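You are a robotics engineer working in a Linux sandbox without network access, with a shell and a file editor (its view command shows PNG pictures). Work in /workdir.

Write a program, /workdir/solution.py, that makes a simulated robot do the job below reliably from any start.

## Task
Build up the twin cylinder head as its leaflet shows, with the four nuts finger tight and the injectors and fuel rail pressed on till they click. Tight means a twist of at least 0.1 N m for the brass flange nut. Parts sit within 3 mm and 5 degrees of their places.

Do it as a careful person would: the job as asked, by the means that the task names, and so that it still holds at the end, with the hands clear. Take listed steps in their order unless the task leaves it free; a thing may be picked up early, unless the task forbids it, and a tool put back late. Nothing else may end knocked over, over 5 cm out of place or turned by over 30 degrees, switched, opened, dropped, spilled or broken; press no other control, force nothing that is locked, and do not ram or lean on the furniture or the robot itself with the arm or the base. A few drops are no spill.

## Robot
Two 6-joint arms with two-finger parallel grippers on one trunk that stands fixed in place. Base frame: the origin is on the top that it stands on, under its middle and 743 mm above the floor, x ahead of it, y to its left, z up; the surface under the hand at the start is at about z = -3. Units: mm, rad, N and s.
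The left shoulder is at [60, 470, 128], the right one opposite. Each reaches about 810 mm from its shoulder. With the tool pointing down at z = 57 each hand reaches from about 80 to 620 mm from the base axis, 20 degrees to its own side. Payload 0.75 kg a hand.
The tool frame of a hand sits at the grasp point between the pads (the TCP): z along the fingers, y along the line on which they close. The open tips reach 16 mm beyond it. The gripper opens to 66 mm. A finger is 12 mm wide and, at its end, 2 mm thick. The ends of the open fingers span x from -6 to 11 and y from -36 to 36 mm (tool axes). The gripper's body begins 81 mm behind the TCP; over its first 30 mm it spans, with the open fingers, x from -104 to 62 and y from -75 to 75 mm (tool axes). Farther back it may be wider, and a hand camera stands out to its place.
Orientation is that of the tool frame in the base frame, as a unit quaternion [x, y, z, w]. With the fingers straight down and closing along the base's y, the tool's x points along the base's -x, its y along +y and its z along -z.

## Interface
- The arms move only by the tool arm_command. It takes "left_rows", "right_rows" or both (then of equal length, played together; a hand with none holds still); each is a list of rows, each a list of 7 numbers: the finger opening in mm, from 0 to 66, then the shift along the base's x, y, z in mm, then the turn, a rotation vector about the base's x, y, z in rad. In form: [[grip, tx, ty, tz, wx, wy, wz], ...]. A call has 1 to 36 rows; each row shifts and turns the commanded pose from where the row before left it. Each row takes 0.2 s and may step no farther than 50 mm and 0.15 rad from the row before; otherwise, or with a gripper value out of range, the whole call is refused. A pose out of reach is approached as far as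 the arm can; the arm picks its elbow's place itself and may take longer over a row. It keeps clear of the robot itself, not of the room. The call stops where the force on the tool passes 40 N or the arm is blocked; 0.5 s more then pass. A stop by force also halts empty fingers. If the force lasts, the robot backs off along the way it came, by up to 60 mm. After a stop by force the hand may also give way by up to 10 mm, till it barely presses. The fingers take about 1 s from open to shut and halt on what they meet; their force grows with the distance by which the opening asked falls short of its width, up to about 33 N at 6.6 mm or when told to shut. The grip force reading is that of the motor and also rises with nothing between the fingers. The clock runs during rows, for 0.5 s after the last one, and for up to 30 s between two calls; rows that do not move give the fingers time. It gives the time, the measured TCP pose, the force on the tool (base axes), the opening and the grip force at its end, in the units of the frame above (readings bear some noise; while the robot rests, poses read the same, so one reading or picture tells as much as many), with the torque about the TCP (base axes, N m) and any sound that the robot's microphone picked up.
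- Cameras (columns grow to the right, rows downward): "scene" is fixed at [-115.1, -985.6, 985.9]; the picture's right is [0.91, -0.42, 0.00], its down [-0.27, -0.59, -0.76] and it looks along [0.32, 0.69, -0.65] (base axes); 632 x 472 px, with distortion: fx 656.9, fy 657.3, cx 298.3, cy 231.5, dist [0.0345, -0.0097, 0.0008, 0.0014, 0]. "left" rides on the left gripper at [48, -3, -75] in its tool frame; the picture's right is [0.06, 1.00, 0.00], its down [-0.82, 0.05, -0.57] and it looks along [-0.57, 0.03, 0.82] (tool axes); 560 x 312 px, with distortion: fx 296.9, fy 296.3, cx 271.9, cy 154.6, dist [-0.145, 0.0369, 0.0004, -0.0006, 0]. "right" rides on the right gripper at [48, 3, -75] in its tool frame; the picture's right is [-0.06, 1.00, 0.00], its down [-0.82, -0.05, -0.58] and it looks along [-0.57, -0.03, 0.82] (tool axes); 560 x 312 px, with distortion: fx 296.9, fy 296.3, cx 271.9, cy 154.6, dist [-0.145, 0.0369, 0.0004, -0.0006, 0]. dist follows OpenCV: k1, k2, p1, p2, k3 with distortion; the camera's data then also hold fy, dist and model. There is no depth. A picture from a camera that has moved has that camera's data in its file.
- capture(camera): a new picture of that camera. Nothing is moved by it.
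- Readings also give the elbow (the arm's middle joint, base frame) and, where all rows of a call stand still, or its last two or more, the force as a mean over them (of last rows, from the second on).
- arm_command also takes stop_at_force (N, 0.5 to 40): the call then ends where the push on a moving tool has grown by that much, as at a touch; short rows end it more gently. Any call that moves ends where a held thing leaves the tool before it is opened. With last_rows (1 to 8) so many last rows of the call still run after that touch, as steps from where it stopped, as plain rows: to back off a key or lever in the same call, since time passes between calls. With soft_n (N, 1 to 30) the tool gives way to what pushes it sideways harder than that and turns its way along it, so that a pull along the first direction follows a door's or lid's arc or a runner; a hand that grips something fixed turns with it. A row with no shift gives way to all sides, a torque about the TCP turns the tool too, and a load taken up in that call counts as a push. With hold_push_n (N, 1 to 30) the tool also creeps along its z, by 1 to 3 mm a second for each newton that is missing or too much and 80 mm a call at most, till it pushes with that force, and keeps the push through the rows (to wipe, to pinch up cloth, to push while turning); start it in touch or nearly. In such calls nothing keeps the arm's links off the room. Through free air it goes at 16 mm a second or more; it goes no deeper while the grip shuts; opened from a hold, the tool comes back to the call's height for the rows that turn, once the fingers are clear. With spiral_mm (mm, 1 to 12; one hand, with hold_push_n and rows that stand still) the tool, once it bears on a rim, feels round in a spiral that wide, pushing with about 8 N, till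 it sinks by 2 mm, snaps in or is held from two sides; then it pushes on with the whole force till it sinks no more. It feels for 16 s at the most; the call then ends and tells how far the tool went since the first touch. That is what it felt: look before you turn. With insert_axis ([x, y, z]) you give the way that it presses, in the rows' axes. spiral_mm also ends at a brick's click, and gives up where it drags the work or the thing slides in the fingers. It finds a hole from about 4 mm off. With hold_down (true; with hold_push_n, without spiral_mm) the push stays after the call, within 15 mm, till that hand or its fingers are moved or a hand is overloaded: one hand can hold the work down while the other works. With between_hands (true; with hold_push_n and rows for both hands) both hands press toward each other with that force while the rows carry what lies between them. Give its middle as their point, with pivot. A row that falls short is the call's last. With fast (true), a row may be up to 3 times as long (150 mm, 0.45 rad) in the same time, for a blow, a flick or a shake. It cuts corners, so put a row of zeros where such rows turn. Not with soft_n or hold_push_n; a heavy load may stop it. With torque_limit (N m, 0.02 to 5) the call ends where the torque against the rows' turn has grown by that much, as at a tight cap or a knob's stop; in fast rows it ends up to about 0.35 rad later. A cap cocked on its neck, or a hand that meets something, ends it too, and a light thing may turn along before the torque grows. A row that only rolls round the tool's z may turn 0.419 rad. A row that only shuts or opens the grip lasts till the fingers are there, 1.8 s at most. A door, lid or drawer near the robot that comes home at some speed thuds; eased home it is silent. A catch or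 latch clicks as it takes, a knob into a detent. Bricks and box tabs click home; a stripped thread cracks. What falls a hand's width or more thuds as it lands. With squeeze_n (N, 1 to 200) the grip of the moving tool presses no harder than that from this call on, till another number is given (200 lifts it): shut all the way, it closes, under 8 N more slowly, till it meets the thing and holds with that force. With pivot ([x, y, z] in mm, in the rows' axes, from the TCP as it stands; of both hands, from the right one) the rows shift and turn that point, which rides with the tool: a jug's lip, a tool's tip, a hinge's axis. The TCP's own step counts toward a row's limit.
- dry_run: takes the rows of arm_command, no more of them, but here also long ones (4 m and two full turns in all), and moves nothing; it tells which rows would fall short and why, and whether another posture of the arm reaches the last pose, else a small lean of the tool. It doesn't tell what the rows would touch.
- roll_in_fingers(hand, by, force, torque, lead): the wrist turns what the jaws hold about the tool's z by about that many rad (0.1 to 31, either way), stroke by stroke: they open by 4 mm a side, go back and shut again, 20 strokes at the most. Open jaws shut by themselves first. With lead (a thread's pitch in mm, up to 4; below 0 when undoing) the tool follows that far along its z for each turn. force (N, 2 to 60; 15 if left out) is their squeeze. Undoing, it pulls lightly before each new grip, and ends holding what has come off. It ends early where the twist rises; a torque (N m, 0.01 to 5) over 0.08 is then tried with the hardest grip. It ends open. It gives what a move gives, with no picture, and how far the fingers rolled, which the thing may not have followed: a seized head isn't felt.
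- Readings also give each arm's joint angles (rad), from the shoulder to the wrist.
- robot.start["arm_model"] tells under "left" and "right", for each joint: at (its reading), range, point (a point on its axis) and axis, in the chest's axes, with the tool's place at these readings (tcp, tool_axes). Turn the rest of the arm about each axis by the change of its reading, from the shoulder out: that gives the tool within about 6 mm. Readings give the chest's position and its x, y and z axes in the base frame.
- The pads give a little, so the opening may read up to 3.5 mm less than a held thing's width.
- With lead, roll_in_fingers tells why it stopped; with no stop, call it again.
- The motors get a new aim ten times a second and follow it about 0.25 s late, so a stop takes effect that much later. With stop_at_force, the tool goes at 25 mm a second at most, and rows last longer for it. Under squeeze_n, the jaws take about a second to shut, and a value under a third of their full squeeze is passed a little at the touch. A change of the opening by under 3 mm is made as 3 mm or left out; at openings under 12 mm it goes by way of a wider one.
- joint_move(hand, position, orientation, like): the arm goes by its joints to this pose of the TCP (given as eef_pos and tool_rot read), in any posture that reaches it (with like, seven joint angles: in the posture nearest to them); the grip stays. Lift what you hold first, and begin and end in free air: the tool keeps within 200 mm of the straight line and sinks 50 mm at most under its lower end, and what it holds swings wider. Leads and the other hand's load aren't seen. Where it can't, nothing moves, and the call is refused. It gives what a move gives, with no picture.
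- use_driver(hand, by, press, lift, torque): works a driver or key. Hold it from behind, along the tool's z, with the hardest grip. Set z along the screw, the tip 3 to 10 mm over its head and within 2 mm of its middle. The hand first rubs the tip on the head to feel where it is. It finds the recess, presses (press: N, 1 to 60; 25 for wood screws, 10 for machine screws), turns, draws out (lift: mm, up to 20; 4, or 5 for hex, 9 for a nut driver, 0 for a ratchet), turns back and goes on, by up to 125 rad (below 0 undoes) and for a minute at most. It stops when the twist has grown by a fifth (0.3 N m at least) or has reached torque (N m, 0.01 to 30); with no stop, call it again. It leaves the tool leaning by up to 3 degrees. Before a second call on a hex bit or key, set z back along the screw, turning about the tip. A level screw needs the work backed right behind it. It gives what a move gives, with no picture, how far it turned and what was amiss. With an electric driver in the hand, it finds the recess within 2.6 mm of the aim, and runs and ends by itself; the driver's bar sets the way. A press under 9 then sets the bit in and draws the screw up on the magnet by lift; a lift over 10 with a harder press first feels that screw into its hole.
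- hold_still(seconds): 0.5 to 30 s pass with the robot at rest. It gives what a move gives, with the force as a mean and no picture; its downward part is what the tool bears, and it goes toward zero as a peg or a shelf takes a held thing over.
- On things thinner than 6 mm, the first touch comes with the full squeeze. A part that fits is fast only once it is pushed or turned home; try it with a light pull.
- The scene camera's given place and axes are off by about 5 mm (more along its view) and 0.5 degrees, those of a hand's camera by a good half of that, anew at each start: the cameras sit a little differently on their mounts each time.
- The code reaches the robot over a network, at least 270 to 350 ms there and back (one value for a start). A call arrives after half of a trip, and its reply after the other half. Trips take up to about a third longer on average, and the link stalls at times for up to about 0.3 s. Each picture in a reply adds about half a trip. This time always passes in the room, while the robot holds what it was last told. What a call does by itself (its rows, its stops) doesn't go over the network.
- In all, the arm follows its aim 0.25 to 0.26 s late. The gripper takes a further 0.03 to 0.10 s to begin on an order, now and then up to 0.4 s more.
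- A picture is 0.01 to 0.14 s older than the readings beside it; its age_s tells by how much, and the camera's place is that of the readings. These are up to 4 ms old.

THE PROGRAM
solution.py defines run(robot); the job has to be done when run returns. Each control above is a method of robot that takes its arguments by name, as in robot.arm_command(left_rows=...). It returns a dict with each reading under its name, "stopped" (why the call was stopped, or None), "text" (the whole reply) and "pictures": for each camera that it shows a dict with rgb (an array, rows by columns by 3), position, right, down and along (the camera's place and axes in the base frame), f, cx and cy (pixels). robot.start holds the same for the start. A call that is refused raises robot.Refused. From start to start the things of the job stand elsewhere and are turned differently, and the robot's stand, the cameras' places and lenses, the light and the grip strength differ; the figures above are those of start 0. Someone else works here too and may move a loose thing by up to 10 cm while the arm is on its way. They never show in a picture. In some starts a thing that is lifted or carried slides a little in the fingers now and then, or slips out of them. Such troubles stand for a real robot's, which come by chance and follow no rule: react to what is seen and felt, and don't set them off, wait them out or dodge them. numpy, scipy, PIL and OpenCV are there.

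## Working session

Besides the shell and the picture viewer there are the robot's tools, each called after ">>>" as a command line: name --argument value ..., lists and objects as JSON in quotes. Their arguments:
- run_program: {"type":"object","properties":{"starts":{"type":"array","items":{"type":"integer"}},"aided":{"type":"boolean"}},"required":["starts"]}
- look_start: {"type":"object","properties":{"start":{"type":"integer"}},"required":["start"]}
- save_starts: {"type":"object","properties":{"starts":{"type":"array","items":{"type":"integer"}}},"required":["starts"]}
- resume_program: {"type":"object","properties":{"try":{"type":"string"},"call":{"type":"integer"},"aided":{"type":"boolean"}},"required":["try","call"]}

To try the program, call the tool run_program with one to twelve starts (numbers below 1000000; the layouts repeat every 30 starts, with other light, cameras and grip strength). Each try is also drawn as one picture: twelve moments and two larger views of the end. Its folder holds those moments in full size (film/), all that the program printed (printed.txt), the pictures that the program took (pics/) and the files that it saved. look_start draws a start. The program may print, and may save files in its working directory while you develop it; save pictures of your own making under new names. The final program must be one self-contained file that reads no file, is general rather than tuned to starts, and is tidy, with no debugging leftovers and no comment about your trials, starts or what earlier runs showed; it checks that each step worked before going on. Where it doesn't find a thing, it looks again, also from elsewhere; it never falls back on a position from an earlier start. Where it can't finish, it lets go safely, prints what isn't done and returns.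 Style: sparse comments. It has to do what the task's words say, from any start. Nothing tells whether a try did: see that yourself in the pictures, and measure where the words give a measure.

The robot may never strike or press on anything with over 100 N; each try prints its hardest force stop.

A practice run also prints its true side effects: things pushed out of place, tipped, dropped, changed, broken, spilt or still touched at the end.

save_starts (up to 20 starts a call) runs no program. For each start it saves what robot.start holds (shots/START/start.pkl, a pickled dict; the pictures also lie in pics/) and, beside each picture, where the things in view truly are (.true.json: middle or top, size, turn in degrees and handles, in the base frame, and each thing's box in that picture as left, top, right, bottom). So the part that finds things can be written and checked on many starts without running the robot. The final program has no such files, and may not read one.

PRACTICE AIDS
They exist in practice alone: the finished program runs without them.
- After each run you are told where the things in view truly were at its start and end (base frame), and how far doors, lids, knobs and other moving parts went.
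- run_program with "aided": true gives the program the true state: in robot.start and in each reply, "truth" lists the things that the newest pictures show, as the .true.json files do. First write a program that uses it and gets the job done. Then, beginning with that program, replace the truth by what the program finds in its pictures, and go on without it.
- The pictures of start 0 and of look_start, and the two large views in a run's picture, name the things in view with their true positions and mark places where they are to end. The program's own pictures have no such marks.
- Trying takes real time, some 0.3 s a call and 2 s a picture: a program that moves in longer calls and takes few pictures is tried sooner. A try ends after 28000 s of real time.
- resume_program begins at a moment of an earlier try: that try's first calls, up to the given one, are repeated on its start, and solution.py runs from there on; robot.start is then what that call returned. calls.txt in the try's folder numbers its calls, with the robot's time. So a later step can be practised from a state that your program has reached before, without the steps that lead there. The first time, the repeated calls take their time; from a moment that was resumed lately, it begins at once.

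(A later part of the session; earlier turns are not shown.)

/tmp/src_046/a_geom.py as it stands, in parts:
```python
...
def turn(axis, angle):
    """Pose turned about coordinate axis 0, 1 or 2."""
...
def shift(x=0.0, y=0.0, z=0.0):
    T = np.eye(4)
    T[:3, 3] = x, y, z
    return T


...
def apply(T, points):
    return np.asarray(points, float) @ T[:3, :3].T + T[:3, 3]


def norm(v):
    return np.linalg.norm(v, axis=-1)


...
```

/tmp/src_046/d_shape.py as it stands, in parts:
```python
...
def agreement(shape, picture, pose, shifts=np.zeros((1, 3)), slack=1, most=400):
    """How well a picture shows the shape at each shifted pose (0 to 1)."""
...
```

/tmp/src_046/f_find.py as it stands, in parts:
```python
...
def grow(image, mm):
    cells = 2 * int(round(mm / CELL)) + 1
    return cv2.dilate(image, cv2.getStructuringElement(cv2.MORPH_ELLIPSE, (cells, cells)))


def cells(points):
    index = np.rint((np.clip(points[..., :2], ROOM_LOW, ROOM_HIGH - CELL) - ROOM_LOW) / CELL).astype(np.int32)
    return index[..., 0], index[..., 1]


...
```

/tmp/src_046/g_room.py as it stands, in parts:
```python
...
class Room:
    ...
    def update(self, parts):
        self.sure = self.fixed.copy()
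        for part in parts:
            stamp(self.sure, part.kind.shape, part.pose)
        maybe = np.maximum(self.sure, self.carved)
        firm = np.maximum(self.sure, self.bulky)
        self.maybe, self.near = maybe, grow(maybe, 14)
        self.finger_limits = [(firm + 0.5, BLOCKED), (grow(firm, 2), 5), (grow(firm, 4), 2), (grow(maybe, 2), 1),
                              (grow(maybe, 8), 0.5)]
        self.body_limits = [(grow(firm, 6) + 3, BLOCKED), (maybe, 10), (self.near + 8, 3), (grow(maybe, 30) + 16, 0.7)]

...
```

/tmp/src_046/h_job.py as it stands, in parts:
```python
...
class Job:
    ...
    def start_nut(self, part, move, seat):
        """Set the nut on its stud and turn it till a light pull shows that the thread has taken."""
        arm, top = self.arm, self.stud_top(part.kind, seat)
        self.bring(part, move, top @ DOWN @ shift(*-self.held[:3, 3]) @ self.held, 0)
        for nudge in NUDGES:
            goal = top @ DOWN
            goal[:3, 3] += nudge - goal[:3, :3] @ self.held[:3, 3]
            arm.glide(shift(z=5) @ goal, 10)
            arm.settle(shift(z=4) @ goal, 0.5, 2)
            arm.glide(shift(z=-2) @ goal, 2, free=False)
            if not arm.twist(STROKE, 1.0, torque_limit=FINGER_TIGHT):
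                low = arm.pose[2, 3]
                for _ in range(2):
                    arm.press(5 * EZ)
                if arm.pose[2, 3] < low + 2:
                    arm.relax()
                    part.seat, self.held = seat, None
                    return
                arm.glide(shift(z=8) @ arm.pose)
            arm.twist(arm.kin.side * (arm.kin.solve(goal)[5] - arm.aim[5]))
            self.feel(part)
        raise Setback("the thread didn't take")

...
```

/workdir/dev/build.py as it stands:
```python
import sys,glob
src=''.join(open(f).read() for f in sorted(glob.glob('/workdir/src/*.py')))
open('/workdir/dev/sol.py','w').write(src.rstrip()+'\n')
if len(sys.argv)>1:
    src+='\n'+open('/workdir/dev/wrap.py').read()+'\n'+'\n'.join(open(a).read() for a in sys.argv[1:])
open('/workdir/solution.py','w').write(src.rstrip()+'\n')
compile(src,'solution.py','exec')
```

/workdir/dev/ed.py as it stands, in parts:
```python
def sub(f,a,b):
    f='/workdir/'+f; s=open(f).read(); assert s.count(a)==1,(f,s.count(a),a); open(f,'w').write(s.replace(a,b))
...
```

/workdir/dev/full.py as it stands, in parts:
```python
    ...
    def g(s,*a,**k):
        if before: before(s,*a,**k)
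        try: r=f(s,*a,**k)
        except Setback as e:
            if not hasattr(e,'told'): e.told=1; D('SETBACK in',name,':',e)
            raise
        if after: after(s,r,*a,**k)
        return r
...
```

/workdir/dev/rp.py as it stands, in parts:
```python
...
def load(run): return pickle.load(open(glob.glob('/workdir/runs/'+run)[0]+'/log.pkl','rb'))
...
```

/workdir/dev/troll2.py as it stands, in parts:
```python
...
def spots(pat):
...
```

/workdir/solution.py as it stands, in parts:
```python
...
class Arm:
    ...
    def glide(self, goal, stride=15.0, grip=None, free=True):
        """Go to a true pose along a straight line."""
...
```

```bash
cd /workdir && python3 dev/build.py && awk 'length>120{print FILENAME":"FNR": "length": "$0}' src/*.py; python3 -m pyflakes solution.py 2>&1 | head; python3 - <<'E'
import ast,collections,re
s=open('solution.py').read(); t=ast.parse(s)
names=collections.Counter(re.findall(r'[A-Za-z_]\w*',re.sub(r'""".*?"""|#.*?\n','\n',s,flags=re.S)))
for n in ast.walk(t):
    if isinstance(n,(ast.FunctionDef,ast.ClassDef)) and names[n.name]<2: print('unused def',n.name)
    if isinstance(n,ast.FunctionDef):
        st={x.id for x in ast.walk(n) if isinstance(x,ast.Name) and isinstance(x.ctx,ast.Store)}|{a.arg for a in n.args.args}
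        ld={x.id for x in ast.walk(n) if isinstance(x,ast.Name) and isinstance(x.ctx,ast.Load)}
        u=st-ld-{'_','self'}
        if u: print(n.name,n.lineno,u)
st={x.attr for x in ast.walk(t) if isinstance(x,ast.Attribute) and isinstance(x.ctx,ast.Store)}
ld={x.attr for x in ast.walk(t) if isinstance(x,ast.Attribute) and isinstance(x.ctx,ast.Load)}
print('attrs',st-ld)
for n in t.body:
    if isinstance(n,ast.Assign):
        for x in ast.walk(n):
            if isinstance(x,ast.Name) and isinstance(x.ctx,ast.Store) and names[x.id]<2: print('unused const',x.id)
    if isinstance(n,ast.ClassDef):
        for m in n.body:
            if isinstance(m,ast.Assign):
                for x in ast.walk(m):
                    if isinstance(x,ast.Name) and isinstance(x.ctx,ast.Store) and x.id not in ld: print('unused class attr',n.name,x.id)
E
grep -n '#' solution.py
```

```text
src/d_shape.py:167: 121:     return np.c_[slope, np.cross(points - apply(pose, shape.middle), slope), misses, weights / (10 + weights.sum() / 20)]
src/d_shape.py:193: 121:     scores = np.sum([[agreement(shape, picture, pose, shifts, slack, 120) for pose in poses] for picture in pictures], 0)
src/e_parts.py:80: 121:         return pose @ turn(self.long_axis, spread * np.average(angles, weights=np.exp(trust * merits - angles ** 2 / 2)))
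src/f_find.py:149: 121:         outer, inner = (self.bare[cells(apply(self.head.pose, spots[:, None] + outline * self.head.size + step))].mean(1)
python3.13: No module named pyflakes
unused def run
polish 1041 {'pictures'}
orient 1045 {'pictures'}
right_way_up 1049 {'pictures'}
attrs {'maybe'}
13:# ---------------------------------------------------------------- geometry
86:# ---------------------------------------------------------------- kinematics
95:# The robot keeps these balls (middle in the tool's frame, radius) off these points (from the shoulder).
113:        self.mat = np.float32([95, 105, 90])  # the mat's colour to this arm's camera
115:        # kind (shift, turn, joint), axis, nominal value or joint number, spread of its error
127:        # After the chain's errors come each joint's gain error and its sag under gravity.
168:        stretch = np.maximum(0.9 - q[..., 2], 0)  # a nearly straight arm holds its height badly
235:# ---------------------------------------------------------------- pictures
265:    heeded = 1  # a mask of the pixels in which to look for things
447:# ---------------------------------------------------------------- the head, and calibration on it
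448:# Lengths of the head and its parts are for size 1 and are multiplied by the size seen.
449:# Head frame: origin in the middle of the deck, x away from the manifold, y toward the gear.
460:        self.state = None  # x, y, z, yaw, size
566:                joints = by_arm[:, picture.kin.joint_rows] * 6e-4  # the encoders' steps
596:# ---------------------------------------------------------------- moving an arm
598:JOINT_STIFFNESS = np.array([240, 265, 227, 50, 42, 15]) * 1e3  # N mm per rad
600:PAYLOAD_SAG = np.array([0, 3.4, 1.7, 0, 1.5, 0]) * 1e-3  # per N
625:        self.aim = self.q.copy()  # where the joints would rest without friction
782:# ---------------------------------------------------------------- shapes, and fitting them to pictures
979:# ---------------------------------------------------------------- the parts
1018:    enough, enough_close, enough_seated = 0.3, 0.3, 0.27  # likeness from which a fit is believed
1019:    surround = 8.0  # width of the band round it that lacks its tone
1020:    raised_rests, usual_rests = 0, 1  # how many of its rests are off the bench, and how many are common
1021:    lying = (4, 4, 1, 0.007, 0.007, 0.1)  # how far a guess of its pose may be off: along, across, up, and about these
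1022:    entry = release = 0.0  # heights over its seat at which it meets the head, and is let go
1024:    approaches = 4  # how many of the ways of coming at it may be used
1025:    play = 3.0  # how far each finger opens to let it go
1026:    tries = 4  # at setting it in, before it is put down and gripped anew
1027:    stir, stir_above = (5.0, 4.5), 0.0  # the push down and aside that frees it, if caught so high over its place
1028:    teeters = ()  # tilts about its long axis from which it falls onto the nearest rest
1029:    askew = 0.12  # turn from its seat, as measured, at which it is set in anew
1126:        # Pinched across two lobes, with the fingertips on the shaft, it hangs in balance; by one lobe, it may droop.
1256:# ---------------------------------------------------------------- finding parts
1396:        self.on_mat[norm(ROOM_XY) < 46] = False  # the trunk's foot
1480:# ---------------------------------------------------------------- keeping clear, and planning moves
1491:# Where room is short, the fingers open less, or one passes close by the part, or they turn it as they close.
1510:        self.examined = False  # from two sides, since it was last touched
1511:        self.seat, self.done = None, False  # the seat that it is in, and whether it is fast there
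1512:        self.clicks = 0  # how many had been heard before it was set in
1563:        # Tall things are stands that lean back from their front foot.
1663:        # A tappet that has cocked in its bore is first stood on the bench, which squares it.
1684:# ---------------------------------------------------------------- the job
1686:# Heading, reach and lean of the looks over the bench; roll, lean and sway of the looks at the head.
1691:CLOSE_VIEWS = grid(both(0, 0.9, 1.8, 2.7), (0, 0.25, 0.5), (HOVER, 70, 85))  # roll, lean and distance
1701:        self.arm = self.arms[1]  # the one at work; the other is parked
1705:        self.failures = []  # the moves that went wrong at the present seat
1706:        self.held = self.sag = None  # in the tool's frame: the part in hand, and where down was when it was taken
1708:    # -------- getting about
1734:    # -------- finding things
1878:    # -------- picking up and putting down
1898:        # The fingers bring it into line between them; along them it stays as it lay.
1972:            # Its cups bind on the injectors unless it is free to find its own way.
2036:    # -------- clicking home
2069:    # -------- nuts
2122:            # Spinning needs the nut on the wrist's axis; tightening needs it in the middle of the pads.
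2145:    # -------- step by step
2185:                self.arm.press(-8 * EZ)  # let go on a bearing's flank, it would roll
2252:            # The seats farthest from where the parts lie come first, so that no hand reaches over a fitted one.
```

```bash
cd /workdir && python3 dev/sm.py 046 | grep -A1 'start189\|start190'
```

```text
046_start189 [370.3 -114.2 76.8 6.8 96.2] pics 27 missing [0, 0, 0, 0, 0, 0]
 82 tap: R0g0 m.44/z2/r0(0) | 109 tap: R0g0 m.48/z2/r1(0) | 133 tap: L8g0s R0g0 162!   7 (right ) held thing left tool  e.74/0(0) seek0 R0g0 m.35/z2/r1(0) | 206 tap: L11g2s R0g0 ~ m.47/z1/r1(0) | 251 cam: L8g41s R0g41 R1g39 m.53/z-0/r1(0) | 302 cap: R1g20 314!   8 (right ) held thing left tool  e.85/15(15) seek0 R1g22 m.55/z0/r1(0) | 355 cap: R2g22 m.68/z0/r1(0) | 377 nut: R0g0 | 481 nut: R1g0 | 588 nut: R5g0 609!   5 (right ) force on tool passed its limit at 40 | 691 nut: R5g0 709!   5 (right ) force on tool passed its limit at 40 | 783 inj: R12g139s R1g2 ~ snap m.55/z2/r0(0) | 838 inj: R14g141s R1g2 R1g3 snap m.61/z1/r0(0) | 887 fue: R4g67 ~ m.48/z2/r1(0) snap m.83/z1/r0(0) end 920 t1774 r1477
046_start190 [343.3 -111.2 70.0 6.6 93.4] pics 27 missing [0, 0, 0, 0, 0, 0]
 80 tap: R0g0 m.47/z1/r1(0) | 101 tap: R5g2 m.45/z0/r0(0) | 130 tap: L8g0s R0g0 m.56/z1/r0(0) | 175 tap: L8g0s R0g0 m.53/z1/r0(0) | 216 cam: L8g41s 227!   6 (left ) held thing left tool [227 pick : it slipped out of the fingers] L8g41s L11g51s R1g42 m.52/z-1/r7(7) [282 inspect : it doesn't sit right] R3g40 m.51/z-1/r2(2) | 314 cap: R5g10 m.65/z-1/r2(0) | 339 cap: R5g11 m.71/z-1/r0(0) | 366 nut: R0g0 | 443 nut: R2g0 | 533 nut: R9g2s R6g0 | 621 nut: R11g4s R0g0 | 725 inj: R12g132s ~ R1g2 snap m.59/z1/r2(0) | 775 inj: R12g132s R1g2 snap m.55/z1/r0(0) | 825 fue: R6g64 ~ m.74/z2/r0(0) snap m.89/z2/r1(0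) end 865 t1686 r1404
```

```bash
cd /workdir && cat dev/ln.sh; bash dev/ln.sh 046_start189 600 620 | cut -c1-230; sed -n 603,614p runs/046_start189/calls.txt | cut -c1-200
```

```text
#!/bin/bash
# ln.sh RUN from to : dev.txt by call numbers
awk -F'[][ ]' -v a=$2 -v b=$3 '$2>=a && $2<=b' /workdir/runs/$1/dev.txt | sed -E 's/^\[([0-9]+) t=([0-9]+) r=[0-9]+\]/\1/; s/truth-mine/tm/; s/-?\b0\.0\b/0/g' | cut -c1-170
602  grasp 0.72 gap -0.6 [0.8 0.1 -0.5][0.2 0 0] at [181.9 -193.4 -80.9] tm [-1.0 -2.7 0] tilt 0 yaw -85.0
605  feel 0.50 gap -0.6 [0.8 0.1 -0.5][0.2 0 0] at [-21.4 -95.5 80.9] tm [-1.7 -0.1 1.3] tilt 0 yaw -49.0
609   ! {'stopped': 'stopped in row 5 (right hand): the force on the tool passed its limit at 40 N (the readings are from after the stop)'}
610   twist q6 2.58 [-23.2 -94.4 77.5] gap 11.6  [138.0]
611   press [0 0 5.0] [-22.0 -94.4 80.8] gap 11.6
612   press [0 0 5.0] [-20.7 -93.9 84.2] gap 11.6
615  feel 0.60 gap -0.6 [0.7 0.1 -2.0][0.2 0 0] at [-19.8 -94.5 75.0] tm [-2.0 -0.2 -0.1] tilt 2 yaw -49.0
620   twist q6 2.57 [-23.4 -94.5 74.4] gap 11.6  [135.0]
603 1141.6 s arm_command
604 1145.5 s arm_command
605 1145.8 s capture
606 1147.8 s arm_command
607 1148.8 s arm_command
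608 1149.9 s arm_command
609 1151.5 s arm_command
610 1155.0 s arm_command
611 1156.9 s arm_command
612 1158.7 s arm_command
613 1160.1 s arm_command
614 1163.5 s arm_command
```

```bash
cd /workdir && for d in runs/039_* runs/040_* runs/044_* runs/046_*; do grep -B2 -A1 "passed its limit" $d/dev.txt | sed -E 's/^\[([0-9]+) t=([0-9]+) r=[0-9]+\]/\1/; s/truth-mine.*//; s/\(the readings.*//; s/the force on the tool passed its limit//' | cut -c1-110 | sed "s|^|${d#runs/} |"; done
```

```text
039_start142 213   ! {'stopped': 'stopped in row 8 (left hand): the arm was blocked'}
039_start142 213 SETBACK in travel : the arm was blocked
039_start142 216   ! {'stopped': 'stopped in row 5 (left hand):  at 46 N 
039_start142 216 SETBACK in travel : the arm was blocked
039_start144 325  sight 0.56 [-0.4 -0.3 2.6] yaw 36 
039_start144 330   twist q6 2.61 [-22.2 90.5 70.3] gap 11.3  [124.0]
039_start144 332   ! {'stopped': 'stopped in row 9 (right hand):  at 46 N 
039_start144 333  sight 0.67 [0.2 -1.1 3.9] yaw 35 
039_start144 334   ! {'stopped': 'stopped in row 13 (right hand):  at 40 N 
039_start144 334 SETBACK in run_down : the arm was blocked
039_start147 551  sight 0.64 [-0.0 -0.2 0.4] yaw 12 
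039_start147 557   twist q6 0.67 [-29.9 -94.1 68.4] gap 10.1 STOP [127.0]
039_start147 558   ! {'stopped': 'stopped in row 1 (right hand):  at 40 N 
039_start147 561  sight 0.59 [-0.3 -0.5 -0.4] yaw 13 
039_start156 187  feel 0.57 gap -1.2 [4.1 0.2 -7.2][0.1 0.0 0.0] at [-2.6 55.5 2.0] 
039_start156 195   stir [1.4 55.9 5.1] [3.1 54.9 4.2]
039_start156 197   ! {'stopped': 'stopped in row 16 (left hand):  at 47 N 
039_start156 197   stir [2.7 55.7 4.2] [4.2 55.0 4.4]
039_start162 411   twist q6 1.61 [-31.8 88.2 69.7] gap 0.0 STOP [132.0]
039_start162 415  sight 0.60 [-0.2 0.6 -0.2] yaw 46 
039_start162 422   ! {'stopped': 'stopped in row 1 (left hand):  at 44 N 
039_start162 422 SETBACK in run_down : the arm was blocked
044_start175 311  grasp 0.77 gap -0.6 [-0.3 0.2 0.9][0.2 0.0 0.0] at [-233.6 -129.4 -81.0] 
044_start175 314  feel 0.74 gap -0.6 [-0.3 0.2 0.9][0.2 0.0 0.0] at [-24.5 93.5 82.7] 
044_start175 319   ! {'stopped': 'stopped in row 6 (left hand):  at 40 N 
044_start175 320   twist q6 -2.56 [-22.8 94.1 74.6] gap 11.2  [126.0]
044_start176 569  sight 0.58 [1.2 0.5 3.6] yaw 25 
044_start176 574   twist q6 2.62 [-23.2 -93.2 68.3] gap 11.2  [121.0]
044_start176 576   ! {'stopped': 'stopped in row 11 (right hand):  at 40 N 
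044_start176 577  sight 0.73 [0.5 -0.8 2.0] yaw 30 
044_start177 549   twist q6 0.74 [-32.8 -89.9 69.9] gap 0.0 STOP [127.0]
044_start177 553  sight 0.61 [-0.1 0.1 0.1] yaw 22 
044_start177 557   ! {'stopped': 'stopped in row 1 (right hand):  at 41 N 
044_start177 557 SETBACK in run_down : the arm was blocked
044_start178 649   twist q6 2.62 [22.7 -93.5 66.1] gap 12.3  [133.0]
044_start178 652  sight 0.66 [-0.2 0.4 0.2] yaw 15 
044_start178 657   ! {'stopped': 'stopped in row 5 (right hand):  at 40 N 
044_start178 657   twist q6 -0.95 [25.4 -105.0 69.3] gap 0.0 STOP [133.0]
046_start189 602  grasp 0.72 gap -0.6 [0.8 0.1 -0.5][0.2 -0.0 0.0] at [181.9 -193.4 -80.9] 
046_start189 605  feel 0.50 gap -0.6 [0.8 0.1 -0.5][0.2 -0.0 0.0] at [-21.4 -95.5 80.9] 
046_start189 609   ! {'stopped': 'stopped in row 5 (right hand):  at 40 N 
046_start189 610   twist q6 2.58 [-23.2 -94.4 77.5] gap 11.6  [138.0]
046_start189 --
046_start189 700  grasp 0.67 gap -0.6 [-0.6 0.1 -1.5][0.1 -0.0 0.0] at [-57.1 -170.1 -80.6] 
046_start189 704  feel 0.43 gap -0.6 [-0.6 0.1 -1.5][0.1 -0.0 0.0] at [24.7 -94.3 83.6] 
046_start189 709   ! {'stopped': 'stopped in row 5 (right hand):  at 40 N 
046_start189 710   twist q6 2.58 [23.9 -93.1 75.7] gap 11.6  [136.0]
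```

```bash
cd /workdir && cat dev/ed.py; grep -n "\.mat\b" dev/*.py | grep -v "^dev/sol.py" | cut -c1-160; grep -n "\.maybe" dev/*.py | grep -v "^dev/sol.py" | cut -c1-100; ls runs/046_start189 runs/046_start189/film; ls runs/046_start189/pics | head -5; grep -n "Kind(\|EY\b" src/*.py | cut -c1-140 | head
```

```text
def sub(f,a,b):
    f='/workdir/'+f; s=open(f).read(); assert s.count(a)==1,(f,s.count(a),a); open(f,'w').write(s.replace(a,b))
def span(f,a,b,new):
    f='/workdir/'+f; s=open(f).read(); assert s.count(a)==1,(f,s.count(a),a); i=s.index(a); j=s.index(b,i+1) if b else len(s); open(f,'w').write(s[:i]+new+s[j:])
dev/full.py:24:    p=_look(s); s.last=p; TAG('',camera=p.camera,tool=p.tool,gap=p.gap,mat=s.kin.mat,size=JOB[0].head.size if JOB[0].head.state is not None else 
dev/off.py:40:    for h,a in arms.items(): a.kin.mat=np.median(np.vstack([sample(p.rgb,p.project(G))[p.sees(G)] for p in pics if p.hand==h and p.tag=='survey'])
dev/rp.py:15:    p=Picture(d); p.kin=K(); p.kin.mat=info['mat']; p.camera,p.tool,p.gap=info['camera'],info['tool'],info['gap']; p.mask_fingers(); p.info=info; p
runs/046_start189:
calls.txt
ckpt.pkl
dev.txt
film
film.png
log.pkl
pics
printed.txt
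solution.py

runs/046_start189/film:
00_0s.png
01_51s.png
02_93s.png
03_177s.png
04_287s.png
05_398s.png
06_617s.png
07_802s.png
08_992s.png
09_1225s.png
10_1434s.png
11_1774s.png
000_left.json
000_left.png
000_right.json
000_right.png
000_scene.json
src/a_geom.py:15:EX, EY, EZ = np.eye(3)
src/b_pic.py:303:        by_head = np.stack(np.broadcast_arrays(EX, EY, EZ, np.cross(EZ, offsets), offsets / self.size), -1)
src/f_find.py:60:    for pose in search(kind.shape, pictures, poses, reach, [EX, EY], keep):
src/g_room.py:154:            backed, fingers = tools @ shift(z=-HOVER), finger_points(min(grip.width + 2 * play, OPEN)) + aside * EY
```

```bash
cd /workdir && python3 - <<'E'
import sys; sys.path.insert(0,'dev')
from ed import *
sub('src/d_shape.py','''    return np.c_[slope, np.cross(points - apply(pose, shape.middle), slope), misses, weights / (10 + weights.sum() / 20)]
''','''    weights /= 10 + weights.sum() / 20
    return np.c_[slope, np.cross(points - apply(pose, shape.middle), slope), misses, weights]
''')
sub('src/d_shape.py','''    scores = np.sum([[agreement(shape, picture, pose, shifts, slack, 120) for pose in poses] for picture in pictures], 0)
''','''    scores = np.sum([[agreement(shape, view, pose, shifts, slack, 120) for pose in poses] for view in pictures], 0)
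''')
sub('src/e_parts.py','''        return pose @ turn(self.long_axis, spread * np.average(angles, weights=np.exp(trust * merits - angles ** 2 / 2)))
''','''        weights = np.exp(trust * merits - angles ** 2 / 2)
        return pose @ turn(self.long_axis, spread * np.average(angles, weights=weights))
''')
sub('src/f_find.py','''        outer, inner = (self.bare[cells(apply(self.head.pose, spots[:, None] + outline * self.head.size + step))].mean(1)
                        for step in (2 * outward, -outward))
''','''        outlines = spots[:, None] + outline * self.head.size
        outer, inner = (self.bare[cells(apply(self.head.pose, outlines + step * outward))].mean(1) for step in (2, -1))
''')
sub('src/g_room.py','self.maybe, self.near = maybe, grow(maybe, 14)','self.near = grow(maybe, 14)')
sub('src/a_geom.py','self.mat = np.float32([95, 105, 90])','self.mat = None')
sub('src/h_job.py','arm.glide(shift(z=-2) @ goal, 2, free=False)','arm.glide(shift(z=-2) @ goal, 1.25, free=False)')
E
python3 dev/build.py; awk 'length>120' solution.py | wc -l; cat dev/wrap.py | head -40; cat dev/tnut.py | head -20
```

```text
0
import pickle, time, traceback, sys, os, io, glob
np.set_printoptions(precision=2,suppress=True,linewidth=200)
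_dev=open('dev.txt','w')
LOG=[]; TRUTH={}; T0=time.time(); NOW=[0]; JOB=[None]; RB=[None]; CK={}; WORLD=[None]
def D(*a):
    print(f'[{len(LOG)-1} t={NOW[0]:.0f} r={time.time()-T0:.0f}]',*[round(float(x),2) if isinstance(x,(float,np.floating)) else x for x in a],file=_dev,flush=True)
def TAG(tag,**k): LOG[-1][3].update(tag=tag,**k)
def freeze(obj,shared):
    ids={id(v):k for k,v in shared.items()}
    class P(pickle.Pickler):
        def persistent_id(s,o):
            if isinstance(o,type) and globals().get(o.__name__) is o: return 'c'+o.__name__
            return ids.get(id(o))
    b=io.BytesIO(); P(b).dump(obj); return b.getvalue()
def thaw(data,shared):
    class U(pickle.Unpickler):
        def persistent_load(s,k): return shared[k] if k in shared else globals()[k[1:]]
    return U(io.BytesIO(data)).load()
def snapshot(j):
    return dict(world=WORLD[0],arms=[{k:np.copy(v) if isinstance(v,np.ndarray) else v for k,v in a.__dict__.items() if k not in('robot','kin','last')} for a in j.arms],arm=j.arms.index(j.arm),
        rest=freeze({k:v for k,v in j.__dict__.items() if k not in('robot','arms','arm','head','kinds','survey','room')},shared_of(j)))
def shared_of(j): return {**{f'k{i}':k for i,k in enumerate(j.kinds)},**{f'a{i}':a for i,a in enumerate(j.arms)}}
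def key(r): return np.r_[r['left_joint angles'],r['right_joint angles']]
def restore(robot):
    """The job as it was after the call that robot.start comes from, or None at a true start."""
    if robot.start.get('t',0)<1: return None
    best=[]
    for f in sorted(glob.glob('/workdir/runs/*/ckpt.pkl')):
        for n,c in pickle.load(open(f,'rb')).items(): best.append((abs(c['t']-robot.start['t'])*.01+np.abs(c['key']-key(robot.start)).sum(),len(best),f,n,c))
        best=[min(best)] if best else []
    d,_,f,n,c=best[0]; LOG[:0]=[None]*n; D('RESUMED',f,n,d)
    j=Job.__new__(Job); j.robot=robot; w=thaw(open(c['world'],'rb').read(),{}); WORLD[0]=c['world']
    j.head=w['head']; j.arms=[Arm.__new__(Arm) for _ in range(2)]
    for a,s,k in zip(j.arms,c['arms'],w['kins']): a.__dict__.update(s); a.robot=robot; a.kin=k; clicks=a.clicks; a.note(robot.start); a.clicks=clicks
    j.arm=j.arms[c['arm']]; j.survey=Survey(j.head,w['pictures']); j.kinds=[k(j.head.size) for k in (Tappet,Camshaft,Cap,Nut,Injector,Rail)]
    j.parts=thaw(w['parts'],shared_of(j)); j.phantoms=[]; j.failures=[]; JOB[0]=j; RB[0]=robot; j.room=None
    j.map_room()
    j.__dict__.update(thaw(c['rest'],shared_of(j)))
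    return j
class Proxy:
import sys,glob,re,pickle,numpy as np
for run in sorted(f for a in sys.argv[1:] for f in glob.glob(f'/workdir/runs/{a}*')):
    L=pickle.load(open(run+'/log.pkl','rb')); out=[]
    for l in open(run+'/dev.txt'):
        if 'DONE nut' not in l: continue
        n=int(l[1:].split()[0]); s=max(i for i in range(n) if 'torque' in str(L[i][2].get('stopped')))
        hand='left' if 'left_rows' in L[s][1] else 'right'; r=L[s][2]; p=np.array(r[hand+'_eef_pos'])
        def nut(rng):
            for i in rng:
                if L[i][0]=='capture':
                    t=[t for t in L[i][2].get('truth') or [] if 'nut' in t['name'] and np.linalg.norm((t['centre']-c)[:2])<3]
                    if t: return t[0]
        i=max(i for i in range(s) if L[i][0]=='capture'); T=L[i][3]['pose']
        c=np.array(min((t for t in L[i][2]['truth'] if 'nut' in t['name']),key=lambda t:np.linalg.norm(t['centre']-T[:3,3]))['centre'])
        a,b=nut(range(s,0,-1)),nut(range(s,len(L)))
        dq=abs(r[hand+'_joint angles'][6]-L[s-1][2][hand+'_joint angles'][6])
        out.append(f"dq{np.degrees(dq):3.0f} dyaw{(a['yaw']-b['yaw']+180)%360-180 if b else 999:4.0f} M{r[hand+'_moment'][2]:5.2f} gap{r[hand+'_finger_gap']-L[s-1][2][hand+'_finger_gap']:4.1f}")
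    print(run[-3:],' | '.join(out))
print(L[s][2]['stopped'])
```

```bash
cd /workdir && cat > dev/tend.py <<'E'
import sys,glob,pickle,numpy as np
for run in sorted(f for a in sys.argv[1:] for f in glob.glob(f'/workdir/runs/{a}*')):
    L=pickle.load(open(run+'/log.pkl','rb')); out=[]
    seen=[(i,t) for i,l in enumerate(L) if l and l[0]=='capture' for t in l[2].get('truth') or []][::-1]
    def last(name,n):
        got=[]
        for i,t in seen:
            if name in t['name'] and t['centre'][2]>40 and all(np.linalg.norm(np.subtract(t['centre'],g['centre'])[:2])>20 for _,g in got) and len(got)<n: got.append((i,t))
        return got
    i,cam=last('camshaft',1)[0]
    print(run[-3:],f'cam@{len(L)-i} tilt',cam['tilt'],'tap',[t['tilt'] for _,t in last('tappet',4)],'cap',[t['tilt'] for _,t in last(' cap',2)],'nut',[t['tilt'] for _,t in last('nut',4)],
          'inj',[(t['tilt'],round((t['yaw']-cam['yaw']+180)%360-180)) for _,t in last('injector',2)],'rail',[t['tilt'] for _,t in last('rail',1)])
E
python3 dev/tend.py 040 044 046
```

```text
150 cam@2 tilt 0 tap [0, 0, 0, 0] cap [0, 0] nut [0, 0, 0, 0] inj [(0, -1), (0, -2)] rail [0]
151 cam@2 tilt 2 tap [0, 0, 0, 0] cap [0, 0] nut [0, 0, 0, 0] inj [(0, -2), (0, 2)] rail [0]
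152 cam@2 tilt 3 tap [0, 0, 0, 0] cap [0, 0] nut [0, 0, 0, 0] inj [(0, 1), (0, -1)] rail [0]
168 cam@2 tilt 0 tap [0, 0, 0, 0] cap [0, 0] nut [0, 0, 0, 0] inj [(0, -2), (0, -1)] rail [0]
169 cam@2 tilt 1 tap [0, 0, 0, 0] cap [0, 0] nut [0, 0, 0, 0] inj [(0, 0), (0, -2)] rail [0]
172 cam@2 tilt 1 tap [0, 0, 0, 0] cap [0, 0] nut [0, 0, 0, 0] inj [(0, -3), (0, -2)] rail [0]
174 cam@2 tilt 0 tap [0, 0, 0, 0] cap [0, 0] nut [0, 0, 0, 0] inj [(0, 2), (0, 0)] rail [0]
186 cam@2 tilt 1 tap [0, 0, 0, 0] cap [0, 0] nut [0, 0, 0, 0] inj [(0, -2), (0, 0)] rail [0]
173 cam@2 tilt 1 tap [0, 0, 0, 0] cap [0, 0] nut [0, 0, 0, 0] inj [(0, -1), (0, -1)] rail [0]
175 cam@2 tilt 2 tap [0, 0, 0, 0] cap [0, 0] nut [0, 0, 0, 0] inj [(0, 1), (0, 1)] rail [0]
176 cam@2 tilt 1 tap [0, 0, 0, 0] cap [0, 0] nut [0, 0, 0, 0] inj [(0, -1), (0, -1)] rail [0]
177 cam@2 tilt 3 tap [0, 0, 0, 0] cap [0, 0] nut [0, 0, 0, 0] inj [(0, -1), (0, -2)] rail [0]
178 cam@2 tilt 1 tap [0, 0, 0, 0] cap [0, 0] nut [0, 0, 0, 0] inj [(0, 1), (0, -1)] rail [0]
179 cam@2 tilt 1 tap [0, 0, 0, 0] cap [0, 0] nut [0, 0, 0, 0] inj [(0, 0), (0, -1)] rail [0]
183 cam@2 tilt 0 tap [0, 0, 0, 0] cap [0, 0] nut [0, 0, 0, 0] inj [(0, -2), (0, 1)] rail [0]
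184 cam@2 tilt 1 tap [0, 0, 0, 0] cap [0, 0] nut [0, 0, 0, 0] inj [(0, -1), (0, 2)] rail [0]
189 cam@2 tilt 0 tap [0, 0, 0, 0] cap [0, 0] nut [0, 0, 0, 0] inj [(0, -2), (0, -1)] rail [0]
190 cam@2 tilt 2 tap [0, 0, 0, 0] cap [0, 0] nut [0, 0, 0, 0] inj [(0, -1), (0, -1)] rail [0]
191 cam@2 tilt 3 tap [0, 0, 0, 0] cap [0, 0] nut [0, 0, 0, 0] inj [(0, 0), (0, -1)] rail [0]
192 cam@2 tilt 1 tap [0, 0, 0, 0] cap [0, 0] nut [0, 0, 0, 0] inj [(0, -1), (0, 0)] rail [0]
193 cam@2 tilt 1 tap [0, 0, 0, 0] cap [0, 0] nut [0, 0, 0, 0] inj [(0, 2), (0, -3)] rail [0]
194 cam@2 tilt 0 tap [0, 0, 0, 0] cap [0, 0] nut [0, 0, 0, 0] inj [(0, -1), (0, 1)] rail [0]
195 cam@2 tilt 3 tap [0, 0, 0, 0] cap [0, 0] nut [0, 0, 0, 0] inj [(0, -2), (0, -1)] rail [0]
196 cam@2 tilt 0 tap [0, 0, 0, 0] cap [0, 0] nut [0, 0, 0, 0] inj [(0, 1), (0, -1)] rail [0]
```

```bash
cd /workdir && python3 dev/build.py && grep -c "truth\|pickle\|open(" solution.py; md5sum solution.py; cp solution.py bak/solution_047.py
```

```text
0
ce22cc4a20fa274e723a9f9ff2ea5653  solution.py
```

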